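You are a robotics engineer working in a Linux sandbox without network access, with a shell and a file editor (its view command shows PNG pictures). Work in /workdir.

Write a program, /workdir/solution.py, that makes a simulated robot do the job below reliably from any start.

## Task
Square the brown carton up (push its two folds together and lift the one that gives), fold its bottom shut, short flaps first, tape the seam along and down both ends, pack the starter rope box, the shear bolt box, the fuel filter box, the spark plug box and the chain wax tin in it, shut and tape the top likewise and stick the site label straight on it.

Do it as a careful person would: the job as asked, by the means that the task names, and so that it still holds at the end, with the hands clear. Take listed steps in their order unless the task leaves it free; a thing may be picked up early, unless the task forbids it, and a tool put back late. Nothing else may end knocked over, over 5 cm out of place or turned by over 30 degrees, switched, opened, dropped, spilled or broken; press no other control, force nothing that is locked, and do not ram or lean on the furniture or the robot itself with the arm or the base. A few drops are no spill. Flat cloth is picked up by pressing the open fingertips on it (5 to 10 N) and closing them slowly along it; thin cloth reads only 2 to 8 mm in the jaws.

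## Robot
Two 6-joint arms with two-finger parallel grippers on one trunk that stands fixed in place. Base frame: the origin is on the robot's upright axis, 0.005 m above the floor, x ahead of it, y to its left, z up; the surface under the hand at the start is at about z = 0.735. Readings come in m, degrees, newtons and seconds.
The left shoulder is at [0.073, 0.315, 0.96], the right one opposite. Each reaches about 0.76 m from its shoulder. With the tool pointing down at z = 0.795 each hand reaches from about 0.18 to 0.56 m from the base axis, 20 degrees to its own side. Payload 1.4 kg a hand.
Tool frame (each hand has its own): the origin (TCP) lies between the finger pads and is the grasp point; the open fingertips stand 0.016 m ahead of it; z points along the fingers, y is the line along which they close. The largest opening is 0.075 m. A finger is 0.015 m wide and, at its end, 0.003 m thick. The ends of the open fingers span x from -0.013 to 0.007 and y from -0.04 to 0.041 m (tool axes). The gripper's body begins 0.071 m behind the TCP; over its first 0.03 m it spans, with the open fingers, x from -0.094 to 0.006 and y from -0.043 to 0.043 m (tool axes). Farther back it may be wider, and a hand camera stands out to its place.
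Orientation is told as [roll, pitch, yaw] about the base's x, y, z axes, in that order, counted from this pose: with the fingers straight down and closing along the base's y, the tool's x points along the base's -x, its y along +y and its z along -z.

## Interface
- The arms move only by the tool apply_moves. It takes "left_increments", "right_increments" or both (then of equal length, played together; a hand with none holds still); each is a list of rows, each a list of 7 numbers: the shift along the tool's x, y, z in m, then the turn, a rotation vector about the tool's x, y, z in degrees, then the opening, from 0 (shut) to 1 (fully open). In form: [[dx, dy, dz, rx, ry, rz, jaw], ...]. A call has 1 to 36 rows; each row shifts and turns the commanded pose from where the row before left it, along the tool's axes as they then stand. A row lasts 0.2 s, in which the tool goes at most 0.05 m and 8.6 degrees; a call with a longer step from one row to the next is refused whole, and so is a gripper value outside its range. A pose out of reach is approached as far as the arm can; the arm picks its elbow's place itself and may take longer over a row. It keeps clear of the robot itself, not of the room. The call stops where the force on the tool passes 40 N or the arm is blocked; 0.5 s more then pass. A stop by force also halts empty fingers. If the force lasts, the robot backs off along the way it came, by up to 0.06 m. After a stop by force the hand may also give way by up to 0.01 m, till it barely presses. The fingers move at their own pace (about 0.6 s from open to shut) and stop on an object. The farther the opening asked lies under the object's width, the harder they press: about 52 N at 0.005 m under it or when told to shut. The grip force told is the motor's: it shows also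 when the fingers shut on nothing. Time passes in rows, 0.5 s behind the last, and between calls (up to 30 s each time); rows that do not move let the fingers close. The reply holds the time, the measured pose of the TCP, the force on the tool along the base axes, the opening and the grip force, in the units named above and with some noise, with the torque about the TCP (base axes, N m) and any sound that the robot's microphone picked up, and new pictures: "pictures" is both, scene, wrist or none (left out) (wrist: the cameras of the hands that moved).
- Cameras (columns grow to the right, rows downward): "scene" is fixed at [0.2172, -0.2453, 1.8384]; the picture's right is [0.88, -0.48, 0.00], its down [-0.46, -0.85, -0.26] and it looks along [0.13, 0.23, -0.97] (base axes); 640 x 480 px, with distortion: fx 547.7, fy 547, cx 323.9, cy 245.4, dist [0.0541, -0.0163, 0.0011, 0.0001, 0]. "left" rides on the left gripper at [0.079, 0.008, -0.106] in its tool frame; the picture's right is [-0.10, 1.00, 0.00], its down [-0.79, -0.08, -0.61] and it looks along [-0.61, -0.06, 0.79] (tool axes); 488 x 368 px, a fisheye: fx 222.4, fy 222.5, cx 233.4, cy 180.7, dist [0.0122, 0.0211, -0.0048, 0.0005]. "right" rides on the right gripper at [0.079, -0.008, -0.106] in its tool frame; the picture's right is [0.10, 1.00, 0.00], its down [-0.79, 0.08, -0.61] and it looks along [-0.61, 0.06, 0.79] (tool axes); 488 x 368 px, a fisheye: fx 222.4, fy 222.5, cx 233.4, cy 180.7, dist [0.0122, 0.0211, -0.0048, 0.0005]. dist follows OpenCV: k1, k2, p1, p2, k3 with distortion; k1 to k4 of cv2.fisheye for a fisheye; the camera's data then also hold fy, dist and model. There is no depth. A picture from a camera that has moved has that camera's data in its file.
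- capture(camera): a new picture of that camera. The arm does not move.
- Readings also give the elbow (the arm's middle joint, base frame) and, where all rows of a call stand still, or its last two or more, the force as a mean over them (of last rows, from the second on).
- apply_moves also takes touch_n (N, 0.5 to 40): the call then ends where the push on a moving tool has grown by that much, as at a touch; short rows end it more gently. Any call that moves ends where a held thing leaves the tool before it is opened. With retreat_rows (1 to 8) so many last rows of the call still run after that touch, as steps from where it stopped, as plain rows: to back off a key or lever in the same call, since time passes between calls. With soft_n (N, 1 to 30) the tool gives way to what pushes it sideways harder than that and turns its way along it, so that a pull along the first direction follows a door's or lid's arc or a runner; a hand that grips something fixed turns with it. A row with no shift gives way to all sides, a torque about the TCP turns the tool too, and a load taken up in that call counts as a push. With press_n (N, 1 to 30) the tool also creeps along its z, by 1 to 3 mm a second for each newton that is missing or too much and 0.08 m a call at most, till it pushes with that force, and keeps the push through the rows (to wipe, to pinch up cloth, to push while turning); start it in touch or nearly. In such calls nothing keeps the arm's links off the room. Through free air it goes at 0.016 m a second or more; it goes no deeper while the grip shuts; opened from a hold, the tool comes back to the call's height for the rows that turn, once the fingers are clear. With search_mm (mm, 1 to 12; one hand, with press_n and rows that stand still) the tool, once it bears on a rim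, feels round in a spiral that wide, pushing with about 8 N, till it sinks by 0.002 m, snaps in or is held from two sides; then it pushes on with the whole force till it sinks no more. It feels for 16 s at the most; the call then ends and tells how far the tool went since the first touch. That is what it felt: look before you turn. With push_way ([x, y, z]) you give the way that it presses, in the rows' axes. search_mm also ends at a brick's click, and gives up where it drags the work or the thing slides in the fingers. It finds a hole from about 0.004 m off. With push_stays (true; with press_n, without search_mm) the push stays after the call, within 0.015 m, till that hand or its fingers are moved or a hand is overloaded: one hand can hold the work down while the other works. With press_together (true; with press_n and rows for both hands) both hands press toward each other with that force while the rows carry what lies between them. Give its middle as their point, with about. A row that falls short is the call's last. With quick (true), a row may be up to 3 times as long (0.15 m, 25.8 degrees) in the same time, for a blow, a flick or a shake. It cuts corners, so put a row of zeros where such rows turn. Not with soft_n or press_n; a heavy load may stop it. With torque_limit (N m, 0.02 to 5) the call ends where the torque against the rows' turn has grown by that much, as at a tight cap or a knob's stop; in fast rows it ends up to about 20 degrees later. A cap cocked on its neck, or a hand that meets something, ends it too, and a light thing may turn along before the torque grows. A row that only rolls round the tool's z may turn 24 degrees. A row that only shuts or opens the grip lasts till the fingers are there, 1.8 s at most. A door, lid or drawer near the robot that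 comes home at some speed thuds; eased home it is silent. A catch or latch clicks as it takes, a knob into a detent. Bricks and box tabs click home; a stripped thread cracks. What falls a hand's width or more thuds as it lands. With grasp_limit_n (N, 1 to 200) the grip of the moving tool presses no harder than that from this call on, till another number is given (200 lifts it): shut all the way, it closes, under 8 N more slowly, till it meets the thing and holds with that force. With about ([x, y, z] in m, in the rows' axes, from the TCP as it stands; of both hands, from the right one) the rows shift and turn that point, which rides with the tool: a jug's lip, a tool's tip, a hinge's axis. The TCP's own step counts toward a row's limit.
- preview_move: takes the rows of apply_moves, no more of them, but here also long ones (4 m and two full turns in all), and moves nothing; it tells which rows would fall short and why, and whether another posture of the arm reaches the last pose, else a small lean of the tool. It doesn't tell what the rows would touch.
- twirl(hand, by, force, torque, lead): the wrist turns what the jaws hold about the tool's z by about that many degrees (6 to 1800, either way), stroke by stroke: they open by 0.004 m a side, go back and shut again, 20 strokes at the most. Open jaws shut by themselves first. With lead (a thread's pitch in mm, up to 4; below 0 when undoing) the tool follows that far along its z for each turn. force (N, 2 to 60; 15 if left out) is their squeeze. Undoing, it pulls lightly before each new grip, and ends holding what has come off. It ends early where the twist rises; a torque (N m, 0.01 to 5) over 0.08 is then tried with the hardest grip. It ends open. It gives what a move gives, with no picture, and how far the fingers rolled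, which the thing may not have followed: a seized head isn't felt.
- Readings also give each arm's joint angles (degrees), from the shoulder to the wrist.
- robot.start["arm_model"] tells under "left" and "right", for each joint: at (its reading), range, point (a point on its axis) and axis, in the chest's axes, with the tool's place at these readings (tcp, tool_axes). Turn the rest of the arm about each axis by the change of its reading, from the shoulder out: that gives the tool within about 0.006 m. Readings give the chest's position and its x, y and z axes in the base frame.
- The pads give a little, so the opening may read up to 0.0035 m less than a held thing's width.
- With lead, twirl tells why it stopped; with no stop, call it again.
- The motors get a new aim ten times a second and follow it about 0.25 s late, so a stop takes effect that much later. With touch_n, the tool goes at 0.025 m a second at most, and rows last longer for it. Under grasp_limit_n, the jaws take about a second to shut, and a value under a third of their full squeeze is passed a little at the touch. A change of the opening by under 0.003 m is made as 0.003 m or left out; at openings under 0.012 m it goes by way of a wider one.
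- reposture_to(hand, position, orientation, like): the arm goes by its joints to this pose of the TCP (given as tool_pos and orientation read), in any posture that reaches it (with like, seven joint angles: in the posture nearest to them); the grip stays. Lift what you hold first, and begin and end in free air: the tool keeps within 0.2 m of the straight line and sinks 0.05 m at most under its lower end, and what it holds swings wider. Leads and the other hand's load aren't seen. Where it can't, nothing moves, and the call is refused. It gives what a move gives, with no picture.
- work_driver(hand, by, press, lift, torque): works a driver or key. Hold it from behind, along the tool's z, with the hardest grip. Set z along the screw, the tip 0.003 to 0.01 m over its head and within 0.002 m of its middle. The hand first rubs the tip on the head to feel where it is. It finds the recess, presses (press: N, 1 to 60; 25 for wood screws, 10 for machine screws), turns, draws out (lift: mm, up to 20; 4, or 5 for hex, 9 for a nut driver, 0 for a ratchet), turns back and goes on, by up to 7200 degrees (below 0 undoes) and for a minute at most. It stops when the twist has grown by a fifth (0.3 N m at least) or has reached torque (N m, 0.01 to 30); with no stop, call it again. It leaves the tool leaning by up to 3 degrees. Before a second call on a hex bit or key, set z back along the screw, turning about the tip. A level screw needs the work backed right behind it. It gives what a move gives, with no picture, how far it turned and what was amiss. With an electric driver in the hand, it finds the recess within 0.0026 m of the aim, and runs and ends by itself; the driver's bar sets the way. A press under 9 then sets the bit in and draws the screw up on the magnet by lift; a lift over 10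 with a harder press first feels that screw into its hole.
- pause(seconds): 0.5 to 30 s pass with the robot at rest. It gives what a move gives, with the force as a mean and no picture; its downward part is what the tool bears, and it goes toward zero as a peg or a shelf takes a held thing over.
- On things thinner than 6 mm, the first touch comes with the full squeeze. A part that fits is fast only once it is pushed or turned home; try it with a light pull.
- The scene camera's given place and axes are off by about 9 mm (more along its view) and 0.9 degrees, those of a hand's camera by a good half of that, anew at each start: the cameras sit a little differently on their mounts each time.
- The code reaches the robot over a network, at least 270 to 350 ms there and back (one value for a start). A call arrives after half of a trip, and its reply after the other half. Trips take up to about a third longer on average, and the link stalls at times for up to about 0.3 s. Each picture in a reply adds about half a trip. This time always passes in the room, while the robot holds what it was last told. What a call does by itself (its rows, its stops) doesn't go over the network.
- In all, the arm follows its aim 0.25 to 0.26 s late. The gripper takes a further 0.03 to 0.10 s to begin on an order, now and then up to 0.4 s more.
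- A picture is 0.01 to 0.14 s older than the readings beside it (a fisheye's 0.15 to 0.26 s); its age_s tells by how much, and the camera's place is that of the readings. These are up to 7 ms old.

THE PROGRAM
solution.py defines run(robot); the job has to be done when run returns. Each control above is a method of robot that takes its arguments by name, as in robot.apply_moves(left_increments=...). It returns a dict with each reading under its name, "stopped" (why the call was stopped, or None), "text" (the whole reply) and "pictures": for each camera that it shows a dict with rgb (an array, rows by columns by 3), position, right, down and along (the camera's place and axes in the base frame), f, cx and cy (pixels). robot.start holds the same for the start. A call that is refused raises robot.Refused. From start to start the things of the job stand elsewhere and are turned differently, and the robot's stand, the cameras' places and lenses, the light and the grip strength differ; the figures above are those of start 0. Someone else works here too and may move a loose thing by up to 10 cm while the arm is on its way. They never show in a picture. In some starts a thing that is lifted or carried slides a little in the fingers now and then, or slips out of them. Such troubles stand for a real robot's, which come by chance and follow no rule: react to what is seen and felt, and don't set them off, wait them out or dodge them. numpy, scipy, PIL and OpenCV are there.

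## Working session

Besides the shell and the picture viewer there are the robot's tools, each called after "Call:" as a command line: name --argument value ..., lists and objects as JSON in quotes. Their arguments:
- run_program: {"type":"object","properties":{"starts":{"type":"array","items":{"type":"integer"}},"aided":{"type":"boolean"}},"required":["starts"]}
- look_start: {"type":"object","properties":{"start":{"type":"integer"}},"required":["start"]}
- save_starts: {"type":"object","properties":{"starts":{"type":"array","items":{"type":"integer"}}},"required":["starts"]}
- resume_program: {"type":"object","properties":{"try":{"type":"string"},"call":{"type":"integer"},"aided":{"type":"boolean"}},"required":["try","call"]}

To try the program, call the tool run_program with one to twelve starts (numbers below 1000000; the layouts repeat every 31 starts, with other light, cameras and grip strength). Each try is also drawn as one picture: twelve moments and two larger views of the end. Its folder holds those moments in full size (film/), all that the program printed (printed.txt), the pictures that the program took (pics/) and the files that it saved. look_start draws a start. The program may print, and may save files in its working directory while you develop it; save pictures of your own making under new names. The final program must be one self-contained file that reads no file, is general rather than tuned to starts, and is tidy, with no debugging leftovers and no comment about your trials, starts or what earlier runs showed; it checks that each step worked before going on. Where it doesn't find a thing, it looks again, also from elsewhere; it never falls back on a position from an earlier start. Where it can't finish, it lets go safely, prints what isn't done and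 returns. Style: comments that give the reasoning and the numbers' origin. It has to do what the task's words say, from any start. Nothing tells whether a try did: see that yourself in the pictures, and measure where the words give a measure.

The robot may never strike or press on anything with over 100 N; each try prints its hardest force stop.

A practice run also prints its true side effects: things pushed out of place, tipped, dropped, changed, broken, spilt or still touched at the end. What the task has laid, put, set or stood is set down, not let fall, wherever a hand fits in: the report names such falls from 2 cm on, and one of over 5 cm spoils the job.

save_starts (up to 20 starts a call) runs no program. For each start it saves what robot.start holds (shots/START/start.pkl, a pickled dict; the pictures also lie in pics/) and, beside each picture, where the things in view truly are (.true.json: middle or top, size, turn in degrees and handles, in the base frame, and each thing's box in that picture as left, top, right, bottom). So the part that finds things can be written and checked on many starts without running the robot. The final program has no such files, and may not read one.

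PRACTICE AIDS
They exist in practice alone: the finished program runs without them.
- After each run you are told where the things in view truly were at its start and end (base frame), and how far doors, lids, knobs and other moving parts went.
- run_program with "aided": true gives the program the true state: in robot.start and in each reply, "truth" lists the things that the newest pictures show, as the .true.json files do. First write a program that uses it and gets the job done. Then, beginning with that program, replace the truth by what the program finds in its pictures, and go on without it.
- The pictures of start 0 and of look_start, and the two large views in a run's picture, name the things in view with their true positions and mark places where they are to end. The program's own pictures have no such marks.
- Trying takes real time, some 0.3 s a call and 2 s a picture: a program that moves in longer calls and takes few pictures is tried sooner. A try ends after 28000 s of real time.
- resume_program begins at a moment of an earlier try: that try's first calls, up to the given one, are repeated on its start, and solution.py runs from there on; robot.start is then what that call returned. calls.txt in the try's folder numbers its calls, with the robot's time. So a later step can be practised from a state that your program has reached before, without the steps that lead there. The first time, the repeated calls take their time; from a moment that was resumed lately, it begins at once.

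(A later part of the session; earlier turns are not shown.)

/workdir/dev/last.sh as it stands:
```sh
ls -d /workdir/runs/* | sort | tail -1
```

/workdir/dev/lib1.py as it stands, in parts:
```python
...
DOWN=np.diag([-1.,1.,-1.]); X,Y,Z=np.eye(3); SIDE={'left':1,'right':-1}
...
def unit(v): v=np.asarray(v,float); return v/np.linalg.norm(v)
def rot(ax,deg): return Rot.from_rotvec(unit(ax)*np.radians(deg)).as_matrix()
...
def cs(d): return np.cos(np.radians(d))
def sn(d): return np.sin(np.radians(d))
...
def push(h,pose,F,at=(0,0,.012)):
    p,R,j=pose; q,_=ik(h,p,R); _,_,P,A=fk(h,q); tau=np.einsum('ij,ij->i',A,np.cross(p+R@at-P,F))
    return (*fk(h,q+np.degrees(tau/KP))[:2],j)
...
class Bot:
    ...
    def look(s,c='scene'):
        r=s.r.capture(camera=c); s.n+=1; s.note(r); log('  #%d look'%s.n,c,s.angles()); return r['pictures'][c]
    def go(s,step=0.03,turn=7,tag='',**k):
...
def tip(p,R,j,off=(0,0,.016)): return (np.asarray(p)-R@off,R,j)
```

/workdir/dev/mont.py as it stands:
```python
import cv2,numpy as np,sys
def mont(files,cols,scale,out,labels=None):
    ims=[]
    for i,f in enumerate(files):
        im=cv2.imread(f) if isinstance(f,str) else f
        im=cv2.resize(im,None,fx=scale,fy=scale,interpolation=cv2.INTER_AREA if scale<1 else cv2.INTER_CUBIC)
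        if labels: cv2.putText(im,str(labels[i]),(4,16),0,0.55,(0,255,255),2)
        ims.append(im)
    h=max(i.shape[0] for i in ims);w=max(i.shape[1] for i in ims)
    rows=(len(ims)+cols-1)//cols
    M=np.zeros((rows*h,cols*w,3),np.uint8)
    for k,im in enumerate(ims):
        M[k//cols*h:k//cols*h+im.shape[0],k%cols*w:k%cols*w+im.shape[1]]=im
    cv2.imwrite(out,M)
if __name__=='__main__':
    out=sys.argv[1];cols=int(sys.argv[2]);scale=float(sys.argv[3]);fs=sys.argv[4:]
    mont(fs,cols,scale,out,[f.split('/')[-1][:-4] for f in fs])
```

View /workdir/v/a.png

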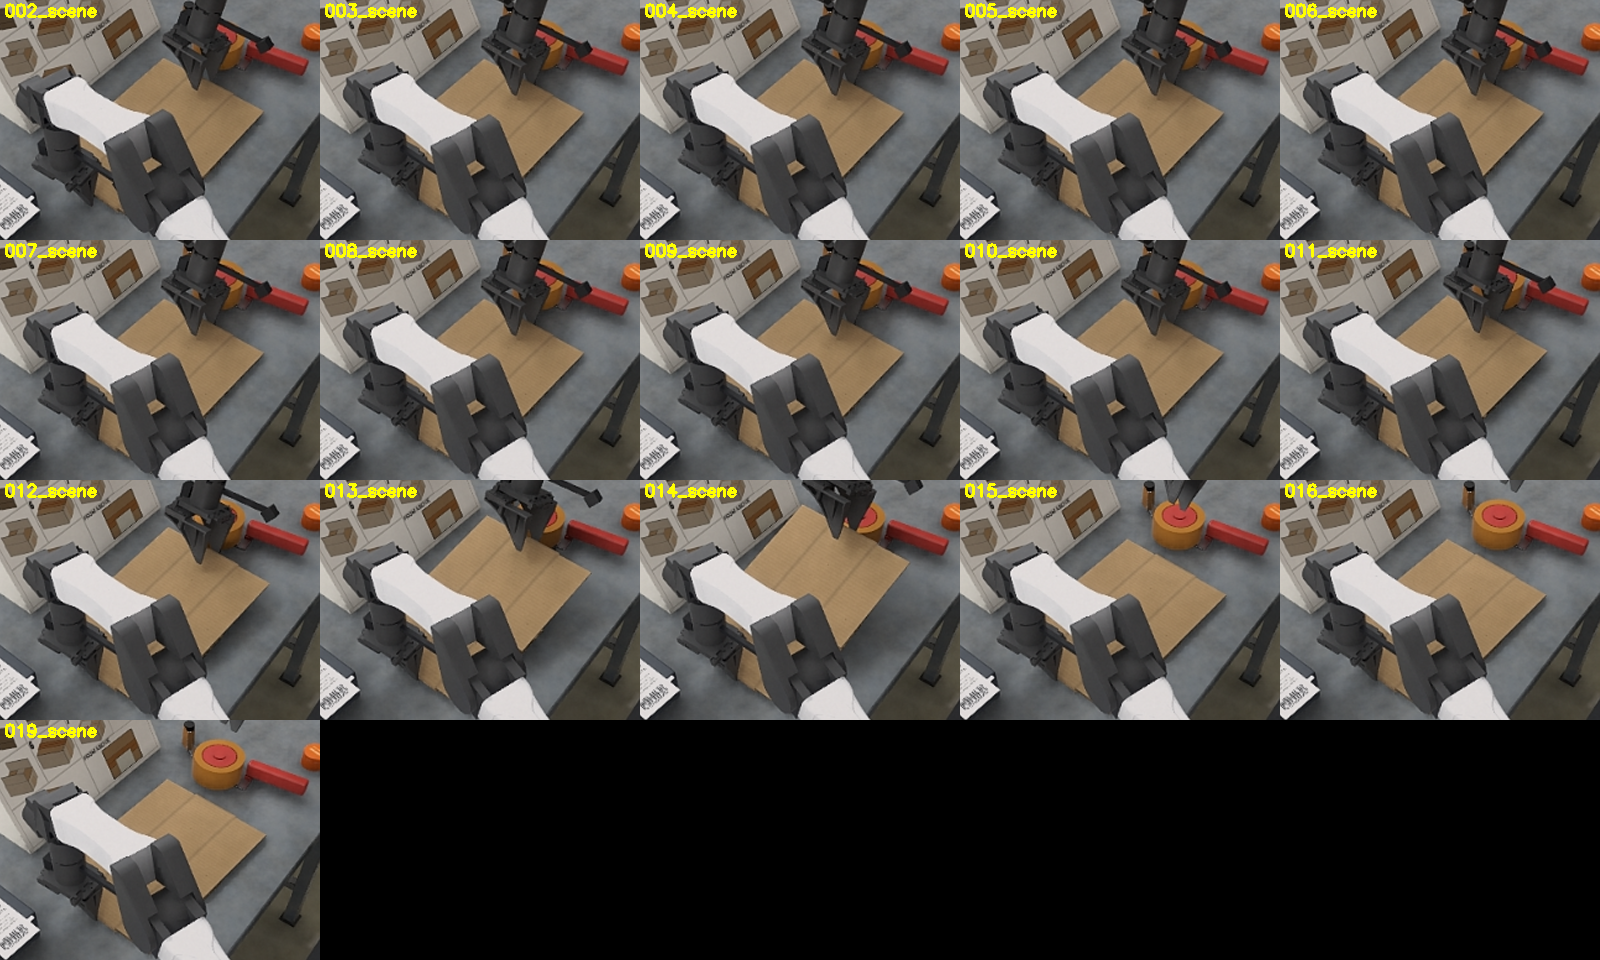

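```bash
cd /workdir
cat > dev/e2.py <<'E'
def run(robot):
    b=Bot(robot); I=b.T['inside']; yaw=I['yaw']; z0=b.T['chain wax tin']['foot_top_z'][0]
    u=rot(Z,yaw)@X; v=np.cross(Z,u); A=np.array([*I['top'][:2],z0])+.045*v-.11*u; Rz=rot(Z,yaw+90)
    def L(uu,z,lean,f=0,j=.8): return push('left',tip(A+uu*u+z*Z,Rz@rot(X,-lean)@rot(Y,-10)@DOWN,j,(0,j*.0375,.016)),f*u,(0,j*.0375,.012))
    def Rr(uu,z,lean,f=0,j=0): return push('right',tip(A+uu*u+z*Z,Rz@rot(X,lean)@rot(Y,-10)@DOWN,j),-f*u,(0,0,.008))
    b.go(left=L(-.02,.1,16),right=Rr(.385,.1,0),tag='above')
    b.go(left=L(-.015,-.012,16),right=Rr(.385,-.012,0),tag='near',step=.015,pictures='both')
    for f in (3,6,9,12,15,18,22,26):
        b.go(left=[L(0,-.01,16,f)]*3,right=Rr(.372,-.01,0,f),step=.006,turn=2,tag='sq%d'%f,pictures='both')
        w=[t['now'] for n,t in b.seen.items() if n.endswith('wall')][0]
        if min(w,180-w)>5: break
    for d,z in ((.01,.02),(.03,.05),(.06,.08)):
        b.go(left=[L(d,z,20,5)]*3,right=Rr(.372,-.01,15,5),step=.006,turn=2,tag='z%g'%z,pictures='both')
    b.go(left=L(.03,.03,20),right=Rr(.372,-.01,15),step=.01,tag='rel',pictures='both')
    b.go(left=L(-.05,.03,20),step=.01,tag='rel',pictures='both')
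    robot.pause(seconds=10); b.look()
E
cat dev/lib1.py dev/e2.py > solution.py
```

```text
(no output)
```

Call:
run_program --starts '[25]' --aided true

```text
start 25: the program ran to its end; ended at 59 s after 17 calls; force stops 0; side effects: sp carton right is still touched; picture: runs/008_start25/film.png
truly, at the start (base frame, m): brown carton middle [0.511, 0.018, 0.743], turned -93.0 degrees; starter rope box middle [0.446, 0.268, 0.753], turned 147.0 degrees; brown carton inside top [0.466, 0.02, 0.819], turned -93.0 degrees; shear bolt box middle [0.385, 0.442, 0.756], turned -2.0 degrees; fuel filter box middle [0.579, 0.41, 0.76], turned 22.0 degrees; spark plug box middle [0.352, 0.252, 0.754], turned 113.0 degrees; chain wax tin middle [0.388, -0.487, 0.758], turned -16.0 degrees; site label middle [0.603, 0.276, 0.816], turned -94.0 degrees; brown carton back bottom flap middle [0.415, -0.128, 0.752], turned to 0.0 degrees (shut 90.0, open 0.0); brown carton front bottom flap middle [0.422, 0.022, 0.743], turned to 0.0 degrees (shut 90.0, open 0.0); brown carton left bottom flap middle [0.428, 0.057, 0.749], turned to 0.0 degrees (shut 90.0, open 0.0); brown carton back wall middle [0.503, -0.132, 0.752], turned to 178.0 degrees (shut 90.0, open 0.0); brown carton left wall middle [0.512, 0.053, 0.749], turned to 2.0 degrees (shut 90.0, open 0.0); brown carton back top flap middle [0.592, -0.136, 0.752], turned to 0.0 degrees (shut 90.0, open 0.0); brown carton front top flap middle [0.599, 0.013, 0.743], turned to 0.0 degrees (shut 90.0, open 0.0); brown carton left top flap middle [0.597, 0.049, 0.749], turned to 0.0 degrees (shut 90.0, open 0.0)
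truly, at the end (base frame, m): brown carton middle [0.506, 0.011, 0.743], turned -90.0 degrees; starter rope box middle [0.446, 0.268, 0.753], turned 147.0 degrees; brown carton inside top [0.461, 0.011, 0.819], turned -90.0 degrees; shear bolt box middle [0.385, 0.442, 0.756], turned -2.0 degrees; fuel filter box middle [0.579, 0.41, 0.76], turned 22.0 degrees; spark plug box middle [0.352, 0.252, 0.754], turned 113.0 degrees; chain wax tin middle [0.388, -0.487, 0.758], turned -16.0 degrees; site label middle [0.603, 0.276, 0.816], turned -94.0 degrees; brown carton right wall middle [0.504, -0.174, 0.745], turned to 2.0 degrees (shut 90.0, open 0.0); red tape gun middle [0.507, -0.347, 0.77], turned 4.0 degrees; brown carton back wall middle [0.505, -0.139, 0.752], turned to 178.0 degrees (shut 90.0, open 0.0); brown carton left wall middle [0.506, 0.046, 0.749], turned to 2.0 degrees (shut 90.0, open 0.0); brown carton right bottom flap middle [0.42, -0.174, 0.745], turned to 0.0 degrees (shut 90.0, open 0.0); brown carton left top flap middle [0.591, 0.045, 0.749], turned to -0.1 degrees (shut 90.0, open 0.0); brown carton back bottom flap middle [0.416, -0.138, 0.752], turned to 0.0 degrees (shut 90.0, open 0.0); brown carton back top flap middle [0.594, -0.14, 0.752], turned to 0.1 degrees (shut 90.0, open 0.0)
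truly, parts that move: brown carton back bottom flap turns from 90 (shut) to 0 (open) degrees: 0 at the start, 0 to 0 on the way, 0 at the end; brown carton front bottom flap turns from 90 (shut) to 0 (open) degrees: 0 at the start, 0 to 0 on the way, 0 at the end; brown carton left bottom flap turns from 90 (shut) to 0 (open) degrees: 0 at the start, 0 to 0 on the way, 0 at the end; brown carton back wall turns from 90 (shut) to 0 (open) degrees: 178 at the start, 178 to 178 on the way, 178 at the end; brown carton left wall turns from 90 (shut) to 0 (open) degrees: 2 at the start, 2 to 2 on the way, 2 at the end; brown carton back top flap turns from 90 (shut) to 0 (open) degrees: 0 at the start, 0 to 0.1 on the way, 0.1 at the end; brown carton front top flap turns from 90 (shut) to 0 (open) degrees: 0 at the start, 0 to 0.2 on the way, 0.2 at the end; brown carton left top flap turns from 90 (shut) to 0 (open) degrees: 0 at the start, -0.1 to 0 on the way, -0.1 at the end
```

```bash
cd /workdir; R=$(dev/last.sh); cat $R/log.txt; python3 dev/sm.py -p .5,-.05,.8 -s 320 -n 5
```

```text
#1 above t=4 |l p[0.514 0.127 0.868] e[0 4 3] 0.8d F[-7  2 -1] g0.060 |r p[ 0.49  -0.255  0.859] e[-4  2  2] 0.7d F[-5 -1  0] g0.000  
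#2 near t=7 |l p[0.518 0.121 0.766] e[ 5  3 14] 1.0d F[-2  2  4] g0.060 |r p[ 0.497 -0.255  0.756] e[ 4  2 11] 0.6d F[-2 -1  8] g0.000  bw=178 ftf=0 lbf=0 ltf=0 lw=2 rbf=0 rw=2 in=[0.466, 0.02, 0.819] -93.0
#3 sq3 t=10 |l p[0.515 0.095 0.768] e[3 9 8] 2.0d F[-3  3  3] g0.060 |r p[ 0.497 -0.247  0.756] e[  1 -20   8] 3.1d F[-3 -4  3] g0.000  bw=178 fbf=0 ftf=0 lbf=0 ltf=0 lw=2 rbf=0 in=[0.466, 0.016, 0.82] -93.0
#4 sq6 t=12 |l p[0.515 0.093 0.768] e[ 5 25  3] 5.0d F[-2  6  3] g0.060 |r p[ 0.498 -0.246  0.756] e[ -1 -35   6] 6.3d F[-2 -7  3] g0.000  bw=178 fbf=0 ftf=0 lbf=0 ltf=0 lw=2 rbf=0 in=[0.466, 0.016, 0.82] -93.0
#5 sq9 t=15 |l p[0.515 0.092 0.768] e[ 7 41 -3] 8.2d F[-4  8  4] g0.060 |r p[ 0.498 -0.245  0.756] e[ -1 -51   3] 9.4d F[-4 -8  3] g0.000  bbf=0 bw=178 fbf=0 lbf=0 ltf=0 lw=2 rbf=0 in=[0.466, 0.016, 0.82] -93.0
#6 sq12 t=17 |l p[0.515 0.091 0.769] e[10 57 -9] 11.4d F[-1 10  4] g0.061 |r p[ 0.498 -0.243  0.756] e[ -2 -66   0] 12.5d F[ -2 -12   2] g0.000  bw=178 fbf=0 ftf=0 lbf=0 ltf=0 lw=2 rbf=0 in=[0.466, 0.016, 0.82] -93.0
#7 sq15 t=20 |l p[0.515 0.089 0.769] e[ 14  72 -16] 14.7d F[ 1 12  3] g0.061 |r p[ 0.498 -0.243  0.756] e[ -2 -82  -3] 15.6d F[ -3 -15   3] g0.000  bw=178 fbf=0 ftf=0 lbf=0 ltf=0 lw=2 rbf=0 in=[0.466, 0.016, 0.82] -93.0
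#8 sq18 t=22 |l p[0.515 0.088 0.77 ] e[ 18  87 -23] 17.9d F[ 0 15  3] g0.061 |r p[ 0.499 -0.242  0.757] e[ -1 -98  -8] 18.7d F[ -2 -18   4] g0.000  bw=178 fbf=0 ftf=0 lbf=0 ltf=0 lw=2 rbf=0 in=[0.466, 0.016, 0.82] -93.0
#9 sq22 t=25 |l p[0.515 0.086 0.77 ] e[ 25 106 -33] 22.4d F[ 0 20  4] g0.062 |r p[ 0.499 -0.24   0.757] e[   1 -118  -14] 22.9d F[ -1 -21   3] g0.000  bw=178 fbf=0 ftf=0 lbf=0 ltf=0 lw=2 rbf=0 in=[0.466, 0.016, 0.82] -93.0
#10 sq26 t=28 |l p[0.515 0.084 0.77 ] e[ 34 124 -45] 26.7d F[-1 23  4] g0.062 |r p[ 0.499 -0.238  0.757] e[   4 -137  -21] 27.0d F[ -2 -25   3] g0.000  bw=178 fbf=0 ftf=0 lbf=0 ltf=0 lw=2 rbf=0 in=[0.466, 0.016, 0.82] -93.0
#11 z0.02 t=34 |l p[0.506 0.096 0.774] e[ -3  30 -21] 6.9d F[ 1  5 -2] g0.060 |r p[ 0.5   -0.246  0.756] e[  6 -24   5] 5.7d F[-1 -4  3] g0.000  bw=178 ftf=0 lbf=0 ltf=0 lw=2 rbf=0 rw=2 in=[0.46, 0.017, 0.823] -91.0
#12 z0.05 t=37 |l p[0.507 0.092 0.8  ] e[ -1  46 -26] 8.4d F[ 0  8 -3] g0.061 |r p[ 0.501 -0.247  0.756] e[  7 -25   5] 5.7d F[-1 -5  3] g0.000  bw=178 ftf=0 lbf=0 ltf=0 lw=2 rbf=0 rw=2 in=[0.459, 0.009, 0.841] -91.0
#13 z0.08 t=40 |l p[0.51  0.08  0.832] e[  4  65 -24] 11.9d F[ 2 10  0] g0.061 |r p[ 0.503 -0.252  0.756] e[  9 -30   4] 6.3d F[-1 -6  2] g0.000  bw=178 fbf=0 ftf=0 lbf=0 ltf=0 lw=2 rbf=0 in=[0.46, -0.005, 0.863] -91.0
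#14 rel t=44 |l p[0.514 0.089 0.798] e[ 2 14  2] 4.0d F[1 2 1] g0.060 |r p[ 0.503 -0.254  0.756] e[ 9 -6  9] 2.5d F[-3 -1  4] g0.000  bw=178 ftf=0 lbf=0 ltf=0 lw=2 rbf=0 rw=2 in=[0.464, 0.004, 0.84] -91.0
#15 rel t=47 |l p[0.514 0.154 0.791] e[-1 -1 -5] 0.8d F[ 3 -2 -1] g0.060  bbf=0 btf=0 bw=178 ltf=0 lw=2 rbf=0 rw=2 in=[0.461, 0.011, 0.82] -90.0
  #16 look scene bbf=0 btf=0 bw=178 ltf=0 lw=2 rbf=0 rw=2 in=[0.461, 0.011, 0.819] -90.0
```

View /workdir/v/a.png

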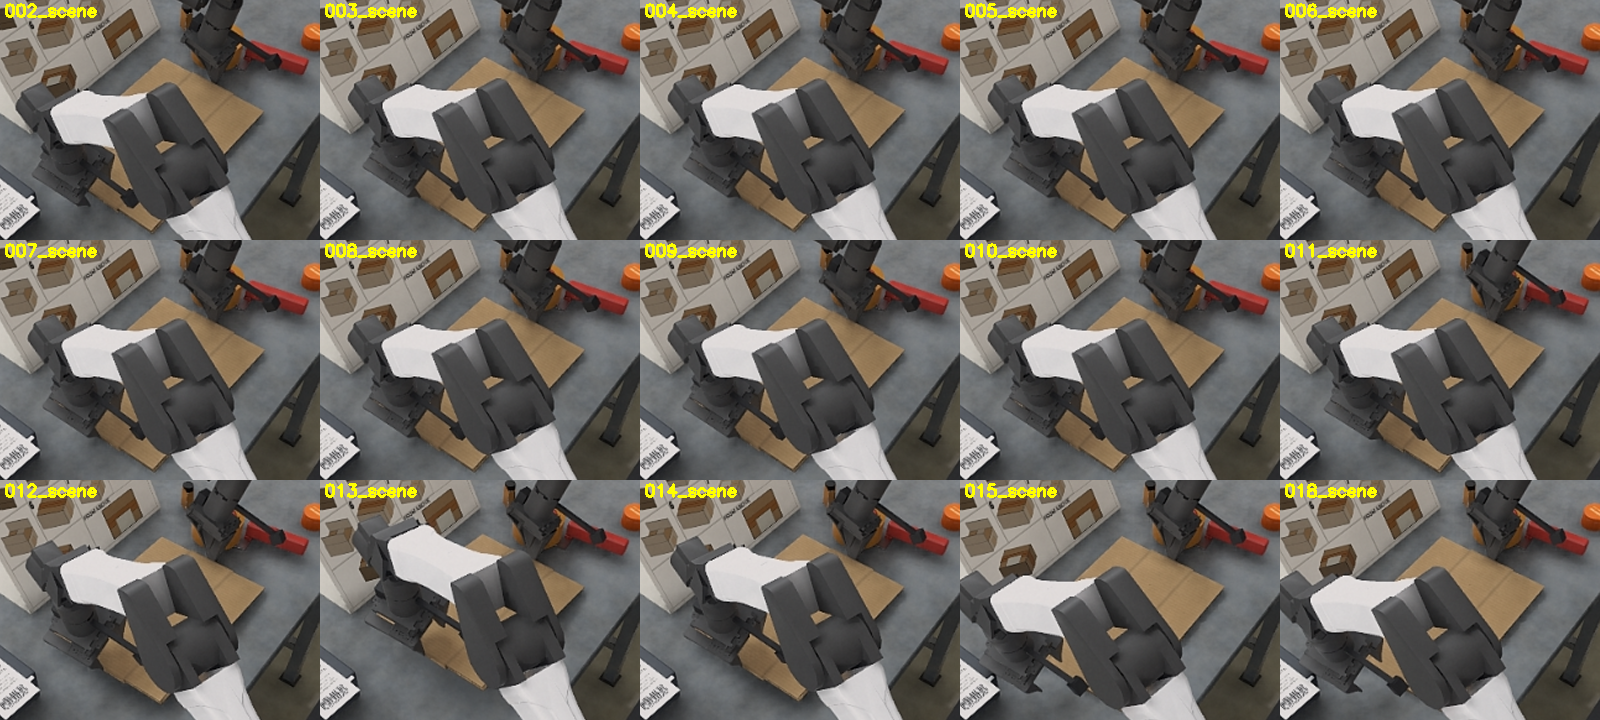

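```bash
cd /workdir; cat > dev/e2.py <<'E'
def run(robot):
    b=Bot(robot); I=b.T['inside']; yaw=I['yaw']; z0=b.T['chain wax tin']['foot_top_z'][0]
    u=rot(Z,yaw)@X; v=np.cross(Z,u); A=np.array([*I['top'][:2],z0])+.045*v-.11*u; Rz=rot(Z,yaw+90)
    def L(uu,z,lean,f=0,j=.8): return push('left',tip(A+uu*u+z*Z,Rz@rot(X,-lean)@rot(Y,-10)@DOWN,j,(0,j*.0375,.016)),f*u,(0,j*.0375,.012))
    def Rr(uu,z,lean,f=0,j=0): return push('right',tip(A+uu*u+z*Z,Rz@rot(X,lean)@rot(Y,-10)@DOWN,j),-f*u,(0,0,.008))
    def ang():
        w=[t['now'] for n,t in b.seen.items() if n.endswith('wall')][0]; return min(w,180-w)
    b.go(left=L(-.02,.1,16),right=Rr(.385,.1,0),tag='above')
    b.go(left=L(-.015,-.012,16),right=Rr(.385,-.012,0),tag='near',step=.015)
    for f in (10,16,22,28,34):
        b.go(left=L(0,-.01,16,f),right=Rr(.372,-.01,0,f),step=.012,turn=4,tag='sq%d'%f)
        b.go(right=[Rr(.372,.018,0,f)]*3,step=.004,turn=2,tag='lift',pictures='both')
        if ang()>4: break
        b.go(right=Rr(.372,-.01,0,f),tag='down')
        b.go(left=[L(0,.018,16,f)]*3,step=.004,turn=2,tag='liftL',pictures='both')
        if ang()>4: break
    for th in (20,35,50):
        b.go(left=[L(0,-.008,30,6)]*3,right=Rr(.222+.15*cs(th),.15*sn(th),th*.25,6),step=.01,turn=3,tag='th%d'%th,pictures='both')
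    b.go(left=L(-.02,0,30),right=Rr(.4,.12,15),step=.01,tag='rel',pictures='both')
    robot.pause(seconds=10); b.look()
E
cat dev/lib1.py dev/e2.py > solution.py
```

```text
(no output)
```

Call:
run_program --starts '[25]' --aided true

```text
start 25: the program ran to its end; ended at 63 s after 22 calls; force stops 0; side effects: none; picture: runs/009_start25/film.png
truly, at the start (base frame, m): brown carton middle [0.511, 0.018, 0.743], turned -93.0 degrees; starter rope box middle [0.446, 0.268, 0.753], turned 147.0 degrees; brown carton inside top [0.466, 0.02, 0.819], turned -93.0 degrees; shear bolt box middle [0.385, 0.442, 0.756], turned -2.0 degrees; fuel filter box middle [0.579, 0.41, 0.76], turned 22.0 degrees; spark plug box middle [0.352, 0.252, 0.754], turned 113.0 degrees; chain wax tin middle [0.388, -0.487, 0.758], turned -16.0 degrees; site label middle [0.603, 0.276, 0.816], turned -94.0 degrees; brown carton back bottom flap middle [0.415, -0.128, 0.752], turned to 0.0 degrees (shut 90.0, open 0.0); brown carton front bottom flap middle [0.422, 0.022, 0.743], turned to 0.0 degrees (shut 90.0, open 0.0); brown carton left bottom flap middle [0.428, 0.057, 0.749], turned to 0.0 degrees (shut 90.0, open 0.0); brown carton back wall middle [0.503, -0.132, 0.752], turned to 178.0 degrees (shut 90.0, open 0.0); brown carton left wall middle [0.512, 0.053, 0.749], turned to 2.0 degrees (shut 90.0, open 0.0); brown carton back top flap middle [0.592, -0.136, 0.752], turned to 0.0 degrees (shut 90.0, open 0.0); brown carton front top flap middle [0.599, 0.013, 0.743], turned to 0.0 degrees (shut 90.0, open 0.0); brown carton left top flap middle [0.597, 0.049, 0.749], turned to 0.0 degrees (shut 90.0, open 0.0)
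truly, at the end (base frame, m): brown carton middle [0.501, 0.02, 0.743], turned -91.0 degrees; starter rope box middle [0.446, 0.268, 0.753], turned 147.0 degrees; brown carton inside top [0.456, 0.021, 0.82], turned -91.0 degrees; shear bolt box middle [0.385, 0.442, 0.756], turned -2.0 degrees; fuel filter box middle [0.579, 0.41, 0.76], turned 22.0 degrees; spark plug box middle [0.352, 0.252, 0.754], turned 113.0 degrees; chain wax tin middle [0.388, -0.487, 0.758], turned -16.0 degrees; site label middle [0.603, 0.276, 0.816], turned -94.0 degrees; brown carton left wall middle [0.501, 0.055, 0.75], turned to 2.4 degrees (shut 90.0, open 0.0); brown carton left top flap middle [0.586, 0.053, 0.75], turned to 0.1 degrees (shut 90.0, open 0.0); brown carton left bottom flap middle [0.416, 0.057, 0.75], turned to 0.0 degrees (shut 90.0, open 0.0); red tape gun middle [0.506, -0.342, 0.77], turned 7.0 degrees; brown carton front top flap middle [0.589, 0.018, 0.743], turned to -0.0 degrees (shut 90.0, open 0.0); brown carton front bottom flap middle [0.412, 0.021, 0.743], turned to 0.3 degrees (shut 90.0, open 0.0); brown carton right wall middle [0.497, -0.165, 0.746], turned to 2.4 degrees (shut 90.0, open 0.0); brown carton right bottom flap middle [0.412, -0.164, 0.746], turned to 0.3 degrees (shut 90.0, open 0.0)
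truly, parts that move: brown carton back bottom flap turns from 90 (shut) to 0 (open) degrees: 0 at the start, 0 to 0 on the way, 0 at the end; brown carton front bottom flap turns from 90 (shut) to 0 (open) degrees: 0 at the start, 0 to 0.3 on the way, 0.3 at the end; brown carton left bottom flap turns from 90 (shut) to 0 (open) degrees: 0 at the start, 0 to 0 on the way, 0 at the end; brown carton back wall turns from 90 (shut) to 0 (open) degrees: 178 at the start, 163 to 178 on the way, 167.9 at the end; brown carton left wall turns from 90 (shut) to 0 (open) degrees: 2 at the start, 2 to 17 on the way, 2.4 at the end; brown carton back top flap turns from 90 (shut) to 0 (open) degrees: 0 at the start, 0 to 0 on the way, 0 at the end; brown carton front top flap turns from 90 (shut) to 0 (open) degrees: 0 at the start, 0 to 0.1 on the way, -0 at the end; brown carton left top flap turns from 90 (shut) to 0 (open) degrees: 0 at the start, 0 to 0.1 on the way, 0.1 at the end
```

```bash
cd /workdir; R=$(dev/last.sh); cat $R/log.txt; python3 dev/sm.py -p .5,-.05,.8 -s 320 -n 6 -c scene,left,right
```

```text
#1 above t=4 |l p[0.514 0.127 0.868] e[1 4 4] 0.7d F[-1  0  0] g0.060 |r p[ 0.489 -0.256  0.859] e[-4  1  2] 0.6d F[-4 -1  0] g0.000  
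#2 near t=7 |l p[0.519 0.121 0.766] e[ 5  3 14] 1.1d F[1 1 5] g0.060 |r p[ 0.498 -0.255  0.756] e[ 4  2 11] 0.8d F[0 0 7] g0.000  
#3 sq10 t=9 |l p[0.514 0.089 0.769] e[ 7 44 -4] 7.6d F[-4 10  3] g0.061 |r p[ 0.498 -0.247  0.756] e[ -1 -59   2] 10.0d F[ -4 -12   3] g0.000  
#4 lift t=12 |r p[ 0.493 -0.246  0.766] e[ -6 -58 -16] 10.4d F[  0 -10   0] g0.000  bbf=0 bw=178 fbf=0 lbf=0 ltf=0 lw=2 rbf=0 in=[0.464, 0.016, 0.822] -93.0
#5 down t=13 |r p[ 0.499 -0.245  0.757] e[  0 -57   3] 10.2d F[ -2 -11   5] g0.000  
#6 liftL t=16 |l p[0.506 0.091 0.774] e[ -1  46 -27] 8.9d F[ 3  7 -2] g0.061  bw=178 fbf=0 ftf=0 lbf=0 ltf=0 lw=2 rbf=0 in=[0.459, 0.013, 0.822] -91.0
#7 sq16 t=18 |l p[0.507 0.088 0.769] e[  7  76 -19] 15.2d F[ 2 14  4] g0.061 |r p[ 0.5   -0.243  0.757] e[  0 -88  -5] 16.5d F[  1 -16   3] g0.000  
#8 lift t=20 |r p[ 0.5   -0.243  0.768] e[  0 -88 -21] 16.4d F[  0 -15  -2] g0.000  bw=178 fbf=0 ftf=0 lbf=0 ltf=0 lw=2 rbf=0 in=[0.46, 0.016, 0.823] -91.0
#9 down t=22 |r p[ 0.505 -0.243  0.757] e[  5 -88  -4] 16.7d F[ -3 -18   2] g0.000  
#10 liftL t=24 |l p[0.5   0.09  0.771] e[  1  78 -44] 15.9d F[-1 14 -1] g0.061  bbf=0 bw=178 fbf=0 lbf=0 ltf=0 lw=2 rbf=0 in=[0.456, 0.014, 0.82] -89.0
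#11 sq22 t=26 |l p[0.5   0.088 0.769] e[ 11 108 -34] 22.3d F[ 2 20  4] g0.062 |r p[ 0.508 -0.239  0.757] e[  10 -116  -14] 22.7d F[ -1 -21   2] g0.000  
#12 lift t=29 |r p[ 0.506 -0.238  0.771] e[   9 -116  -27] 22.7d F[  0 -20  -2] g0.000  bbf=0 bw=178 fbf=0 lbf=0 ltf=0 lw=2 rbf=0 in=[0.456, 0.018, 0.823] -89.0
#13 down t=30 |r p[ 0.512 -0.238  0.762] e[  14 -116   -8] 22.6d F[ -2 -22   3] g0.000  
#14 liftL t=33 |l p[0.496 0.089 0.771] e[  8 108 -60] 22.7d F[-1 18 -2] g0.062  bw=176 fbf=0 ftf=0 lbf=0 ltf=0 lw=4 rbf=0 in=[0.456, 0.014, 0.82] -87.0
#15 sq28 t=35 |l p[0.496 0.087 0.769] e[ 20 135 -51] 29.2d F[-5 27  6] g0.062 |r p[ 0.517 -0.235  0.76 ] e[  24 -144  -22] 28.6d F[  2 -25   1] g0.000  
#16 lift t=37 |r p[ 0.517 -0.233  0.778] e[  25 -142  -31] 28.3d F[  1 -24   1] g0.000  bw=169 fbf=0 ftf=0 lbf=0 ltf=0 lw=10 rbf=0 in=[0.457, 0.014, 0.819] -86.0
#17 th20 t=42 |l p[0.5   0.103 0.772] e[-7 24 -2] 6.4d F[-1  6  4] g0.060 |r p[ 0.495 -0.237  0.801] e[ -2 -34 -12] 7.9d F[-2 -6  0] g0.000  bw=163 ftf=0 lbf=0 ltf=0 lw=17 rbf=0 rw=17 in=[0.452, 0.018, 0.821] -90.0
#18 th35 t=44 |l p[0.5   0.103 0.772] e[-7 24 -2] 6.4d F[-1  4  2] g0.060 |r p[ 0.498 -0.231  0.836] e[  1 -44 -13] 8.9d F[ 0 -7  0] g0.000  bw=163 fbf=0 lbf=0 ltf=0 lw=17 rbf=0 rw=17 in=[0.453, 0.026, 0.831] -90.0
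#19 th50 t=47 |l p[0.503 0.106 0.772] e[-4 27 -2] 6.1d F[-1  6  3] g0.060 |r p[ 0.503 -0.22   0.865] e[  5 -59 -14] 11.1d F[ -1 -10   1] g0.000  bbf=0 bw=167 fbf=0 lbf=0 ltf=0 lw=12 rbf=0 rw=12 in=[0.456, 0.04, 0.842] -89.0
#20 rel t=51 |l p[0.511 0.123 0.772] e[-3 -7  3] 1.7d F[ 2 -1  0] g0.060 |r p[ 0.494 -0.273  0.871] e[ 1  3 -5] 0.7d F[0 1 0] g0.000  fbf=0 ftf=0 lbf=0 ltf=0 lw=2 rbf=0 rw=2 in=[0.456, 0.021, 0.82] -91.0
  #21 look scene fbf=0 ftf=0 lbf=0 ltf=0 lw=2 rbf=0 rw=2 in=[0.456, 0.021, 0.82] -91.0
```

View /workdir/v/a.png

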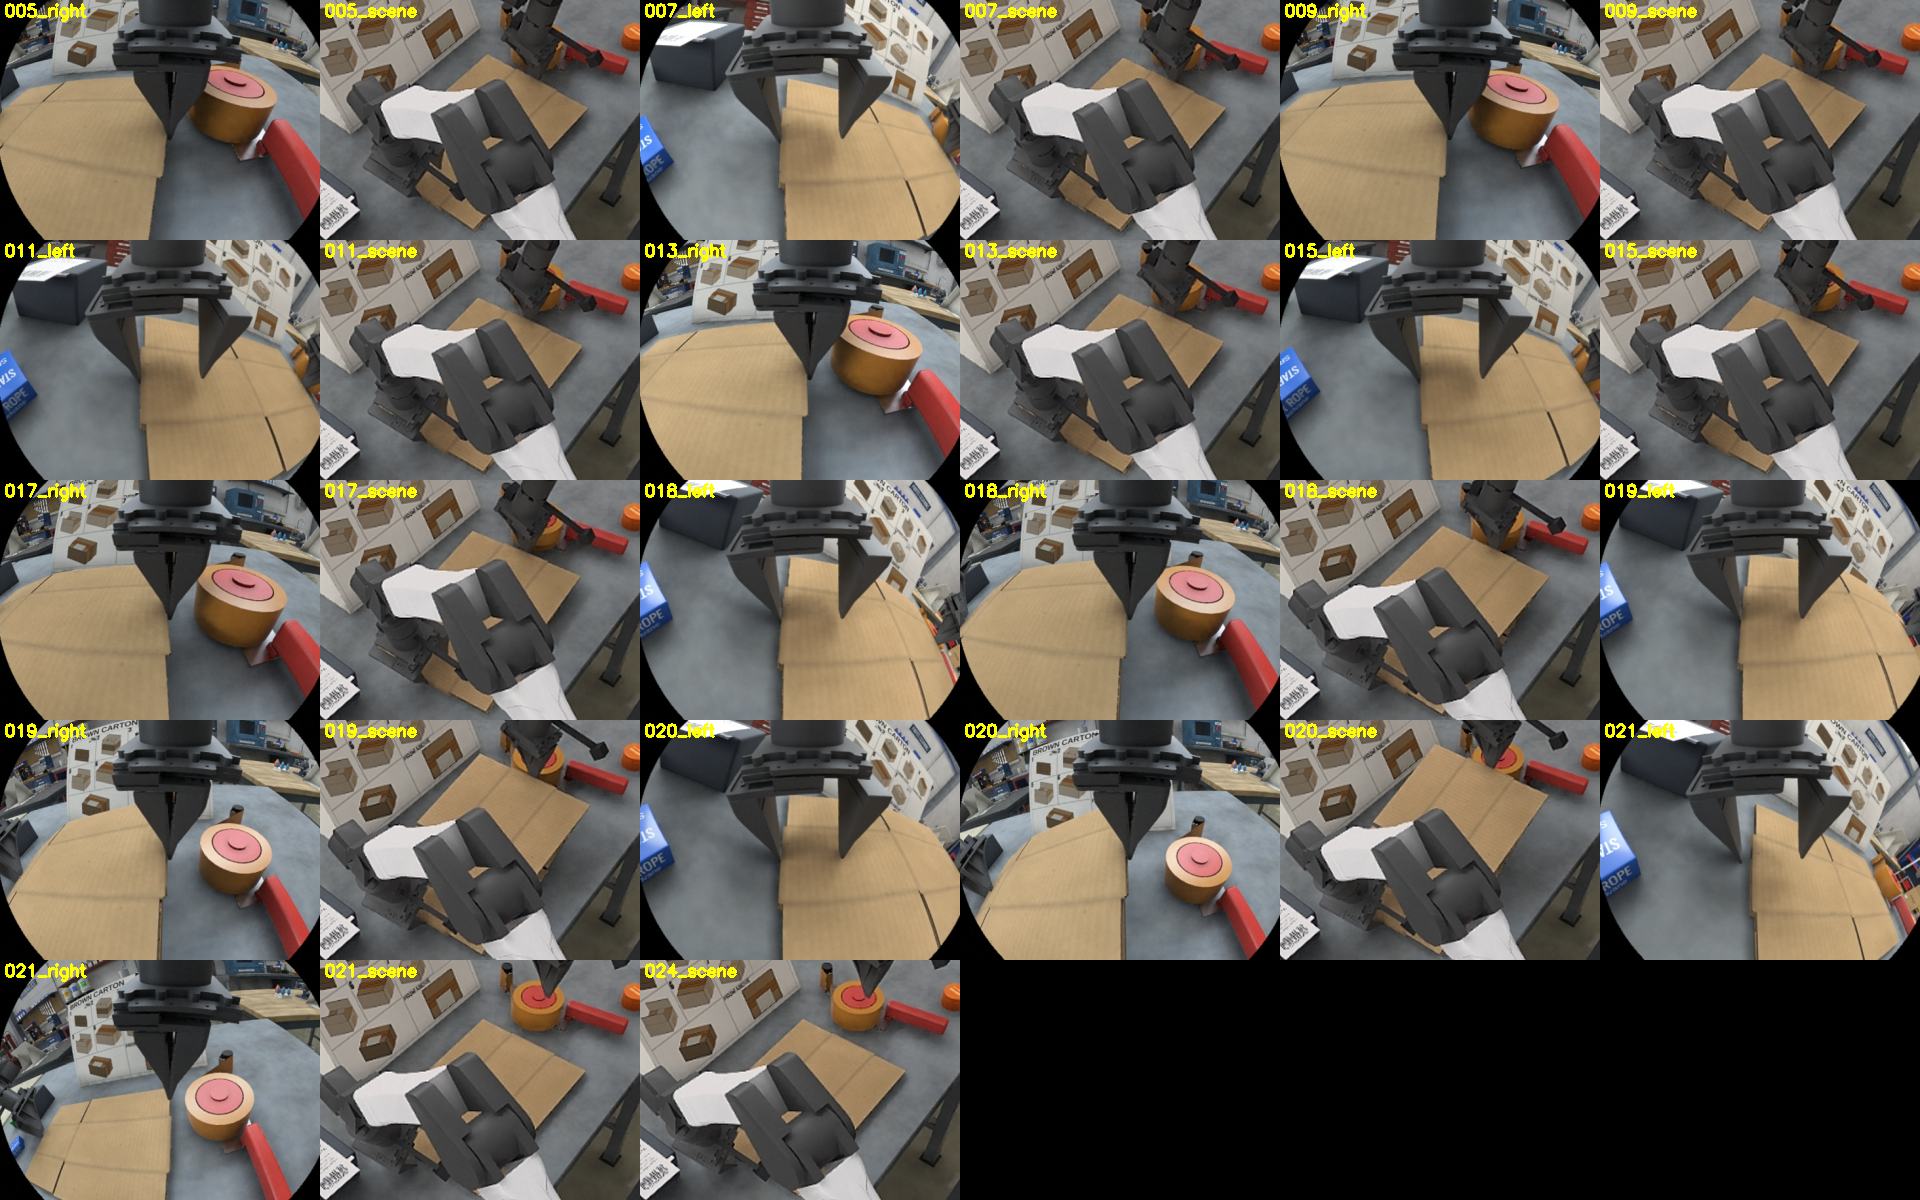

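```bash
cd /workdir; cat > dev/e2.py <<'E'
def run(robot):
    b=Bot(robot); I=b.T['inside']; yaw=I['yaw']; z0=b.T['chain wax tin']['foot_top_z'][0]
    u=rot(Z,yaw)@X; v=np.cross(Z,u); A=np.array([*I['top'][:2],z0])+.045*v-.11*u; Rz=rot(Z,yaw+90)
    def L(uu,z,lean,f=0,d=u): return push('left',tip(A+uu*u+z*Z,Rz@rot(X,-lean)@rot(Y,-10)@DOWN,0),f*d,(0,0,.016))
    def Rr(uu,z,lean,f=0,d=u): return push('right',tip(A+uu*u+z*Z,Rz@rot(X,lean)@rot(Y,-10)@DOWN,0),-f*d,(0,0,.008))
    def ang():
        w=[t['now'] for n,t in b.seen.items() if n.endswith('wall')][0]; return min(w,180-w)
    b.go(left=L(-.02,.1,35),right=Rr(.385,.1,0),tag='above')
    b.go(left=L(-.015,-.012,35),right=Rr(.385,-.012,0),tag='near',step=.015)
    b.go(left=L(0,-.01,35,6),right=Rr(.372,-.01,0,6),step=.012,turn=4,tag='sq')
    for f in (6,9,12,15,18,21,24,27,30):
        b.go(left=L(0,-.01,35,f),right=[Rr(.372,.022,0,f)]*3,step=.006,turn=2,tag='lift%d'%f,pictures='scene')
        if ang()>4: break
    for th in (15,25,35,50,70,90):
        f=min(f,3+200/th); d=unit((.22+.15*cs(th))*u+.15*sn(th)*Z)
        b.go(left=[L(0,-.008,38,f,d)]*2,right=Rr(.222+.15*cs(th),.15*sn(th),th*.4,f,d),step=.01,turn=3,tag='th%d'%th,pictures='scene')
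    b.go(left=L(-.02,0,38),right=Rr(.25,.15,36),step=.005,tag='rel',pictures='both')
    b.go(left=L(-.04,0.02,38),right=Rr(.35,.15,36),step=.01,tag='rel',pictures='scene')
    robot.pause(seconds=10); b.look()
E
cat dev/lib1.py dev/e2.py > solution.py
```

```text
(no output)
```

Call:
run_program --starts '[25]' --aided true

```text
start 25: the program ran to its end; ended at 57 s after 22 calls; force stops 0; side effects: sp label feed is still touched; picture: runs/010_start25/film.png
truly, at the start (base frame, m): brown carton middle [0.511, 0.018, 0.743], turned -93.0 degrees; starter rope box middle [0.446, 0.268, 0.753], turned 147.0 degrees; brown carton inside top [0.466, 0.02, 0.819], turned -93.0 degrees; shear bolt box middle [0.385, 0.442, 0.756], turned -2.0 degrees; fuel filter box middle [0.579, 0.41, 0.76], turned 22.0 degrees; spark plug box middle [0.352, 0.252, 0.754], turned 113.0 degrees; chain wax tin middle [0.388, -0.487, 0.758], turned -16.0 degrees; site label middle [0.603, 0.276, 0.816], turned -94.0 degrees; brown carton back bottom flap middle [0.415, -0.128, 0.752], turned to 0.0 degrees (shut 90.0, open 0.0); brown carton front bottom flap middle [0.422, 0.022, 0.743], turned to 0.0 degrees (shut 90.0, open 0.0); brown carton left bottom flap middle [0.428, 0.057, 0.749], turned to 0.0 degrees (shut 90.0, open 0.0); brown carton back wall middle [0.503, -0.132, 0.752], turned to 178.0 degrees (shut 90.0, open 0.0); brown carton left wall middle [0.512, 0.053, 0.749], turned to 2.0 degrees (shut 90.0, open 0.0); brown carton back top flap middle [0.592, -0.136, 0.752], turned to 0.0 degrees (shut 90.0, open 0.0); brown carton front top flap middle [0.599, 0.013, 0.743], turned to 0.0 degrees (shut 90.0, open 0.0); brown carton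 left top flap middle [0.597, 0.049, 0.749], turned to 0.0 degrees (shut 90.0, open 0.0)
truly, at the end (base frame, m): brown carton middle [0.513, 0.047, 0.743], turned -94.0 degrees; starter rope box middle [0.446, 0.268, 0.753], turned 147.0 degrees; brown carton inside top [0.469, 0.049, 0.819], turned -94.0 degrees; shear bolt box middle [0.385, 0.442, 0.756], turned -2.0 degrees; fuel filter box middle [0.579, 0.41, 0.76], turned 22.0 degrees; spark plug box middle [0.352, 0.252, 0.754], turned 113.0 degrees; chain wax tin middle [0.388, -0.487, 0.758], turned -16.0 degrees; site label middle [0.599, 0.284, 0.816], turned -99.0 degrees; brown carton left wall middle [0.515, 0.082, 0.749], turned to 2.0 degrees (shut 90.0, open 0.0); brown carton left bottom flap middle [0.431, 0.087, 0.749], turned to 0.0 degrees (shut 90.0, open 0.0); brown carton front bottom flap middle [0.424, 0.052, 0.743], turned to 0.0 degrees (shut 90.0, open 0.0); brown carton left top flap middle [0.6, 0.076, 0.749], turned to 0.0 degrees (shut 90.0, open 0.0); red tape gun middle [0.506, -0.342, 0.77], turned 7.0 degrees; brown carton right wall middle [0.501, -0.138, 0.745], turned to 2.0 degrees (shut 90.0, open 0.0); label feeder middle [0.625, 0.28, 0.778], turned -99.0 degrees; brown carton back wall middle [0.504, -0.103, 0.752], turned to 178.0 degrees (shut 90.0, open 0.0)
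truly, parts that move: brown carton back bottom flap turns from 90 (shut) to 0 (open) degrees: 0 at the start, 0 to 0 on the way, 0 at the end; brown carton front bottom flap turns from 90 (shut) to 0 (open) degrees: 0 at the start, 0 to 0 on the way, 0 at the end; brown carton left bottom flap turns from 90 (shut) to 0 (open) degrees: 0 at the start, 0 to 0 on the way, 0 at the end; brown carton back wall turns from 90 (shut) to 0 (open) degrees: 178 at the start, 178 to 178 on the way, 178 at the end; brown carton left wall turns from 90 (shut) to 0 (open) degrees: 2 at the start, 2 to 2 on the way, 2 at the end; brown carton back top flap turns from 90 (shut) to 0 (open) degrees: 0 at the start, 0 to 0 on the way, 0 at the end; brown carton front top flap turns from 90 (shut) to 0 (open) degrees: 0 at the start, 0 to 0 on the way, 0 at the end; brown carton left top flap turns from 90 (shut) to 0 (open) degrees: 0 at the start, 0 to 0 on the way, 0 at the end
```

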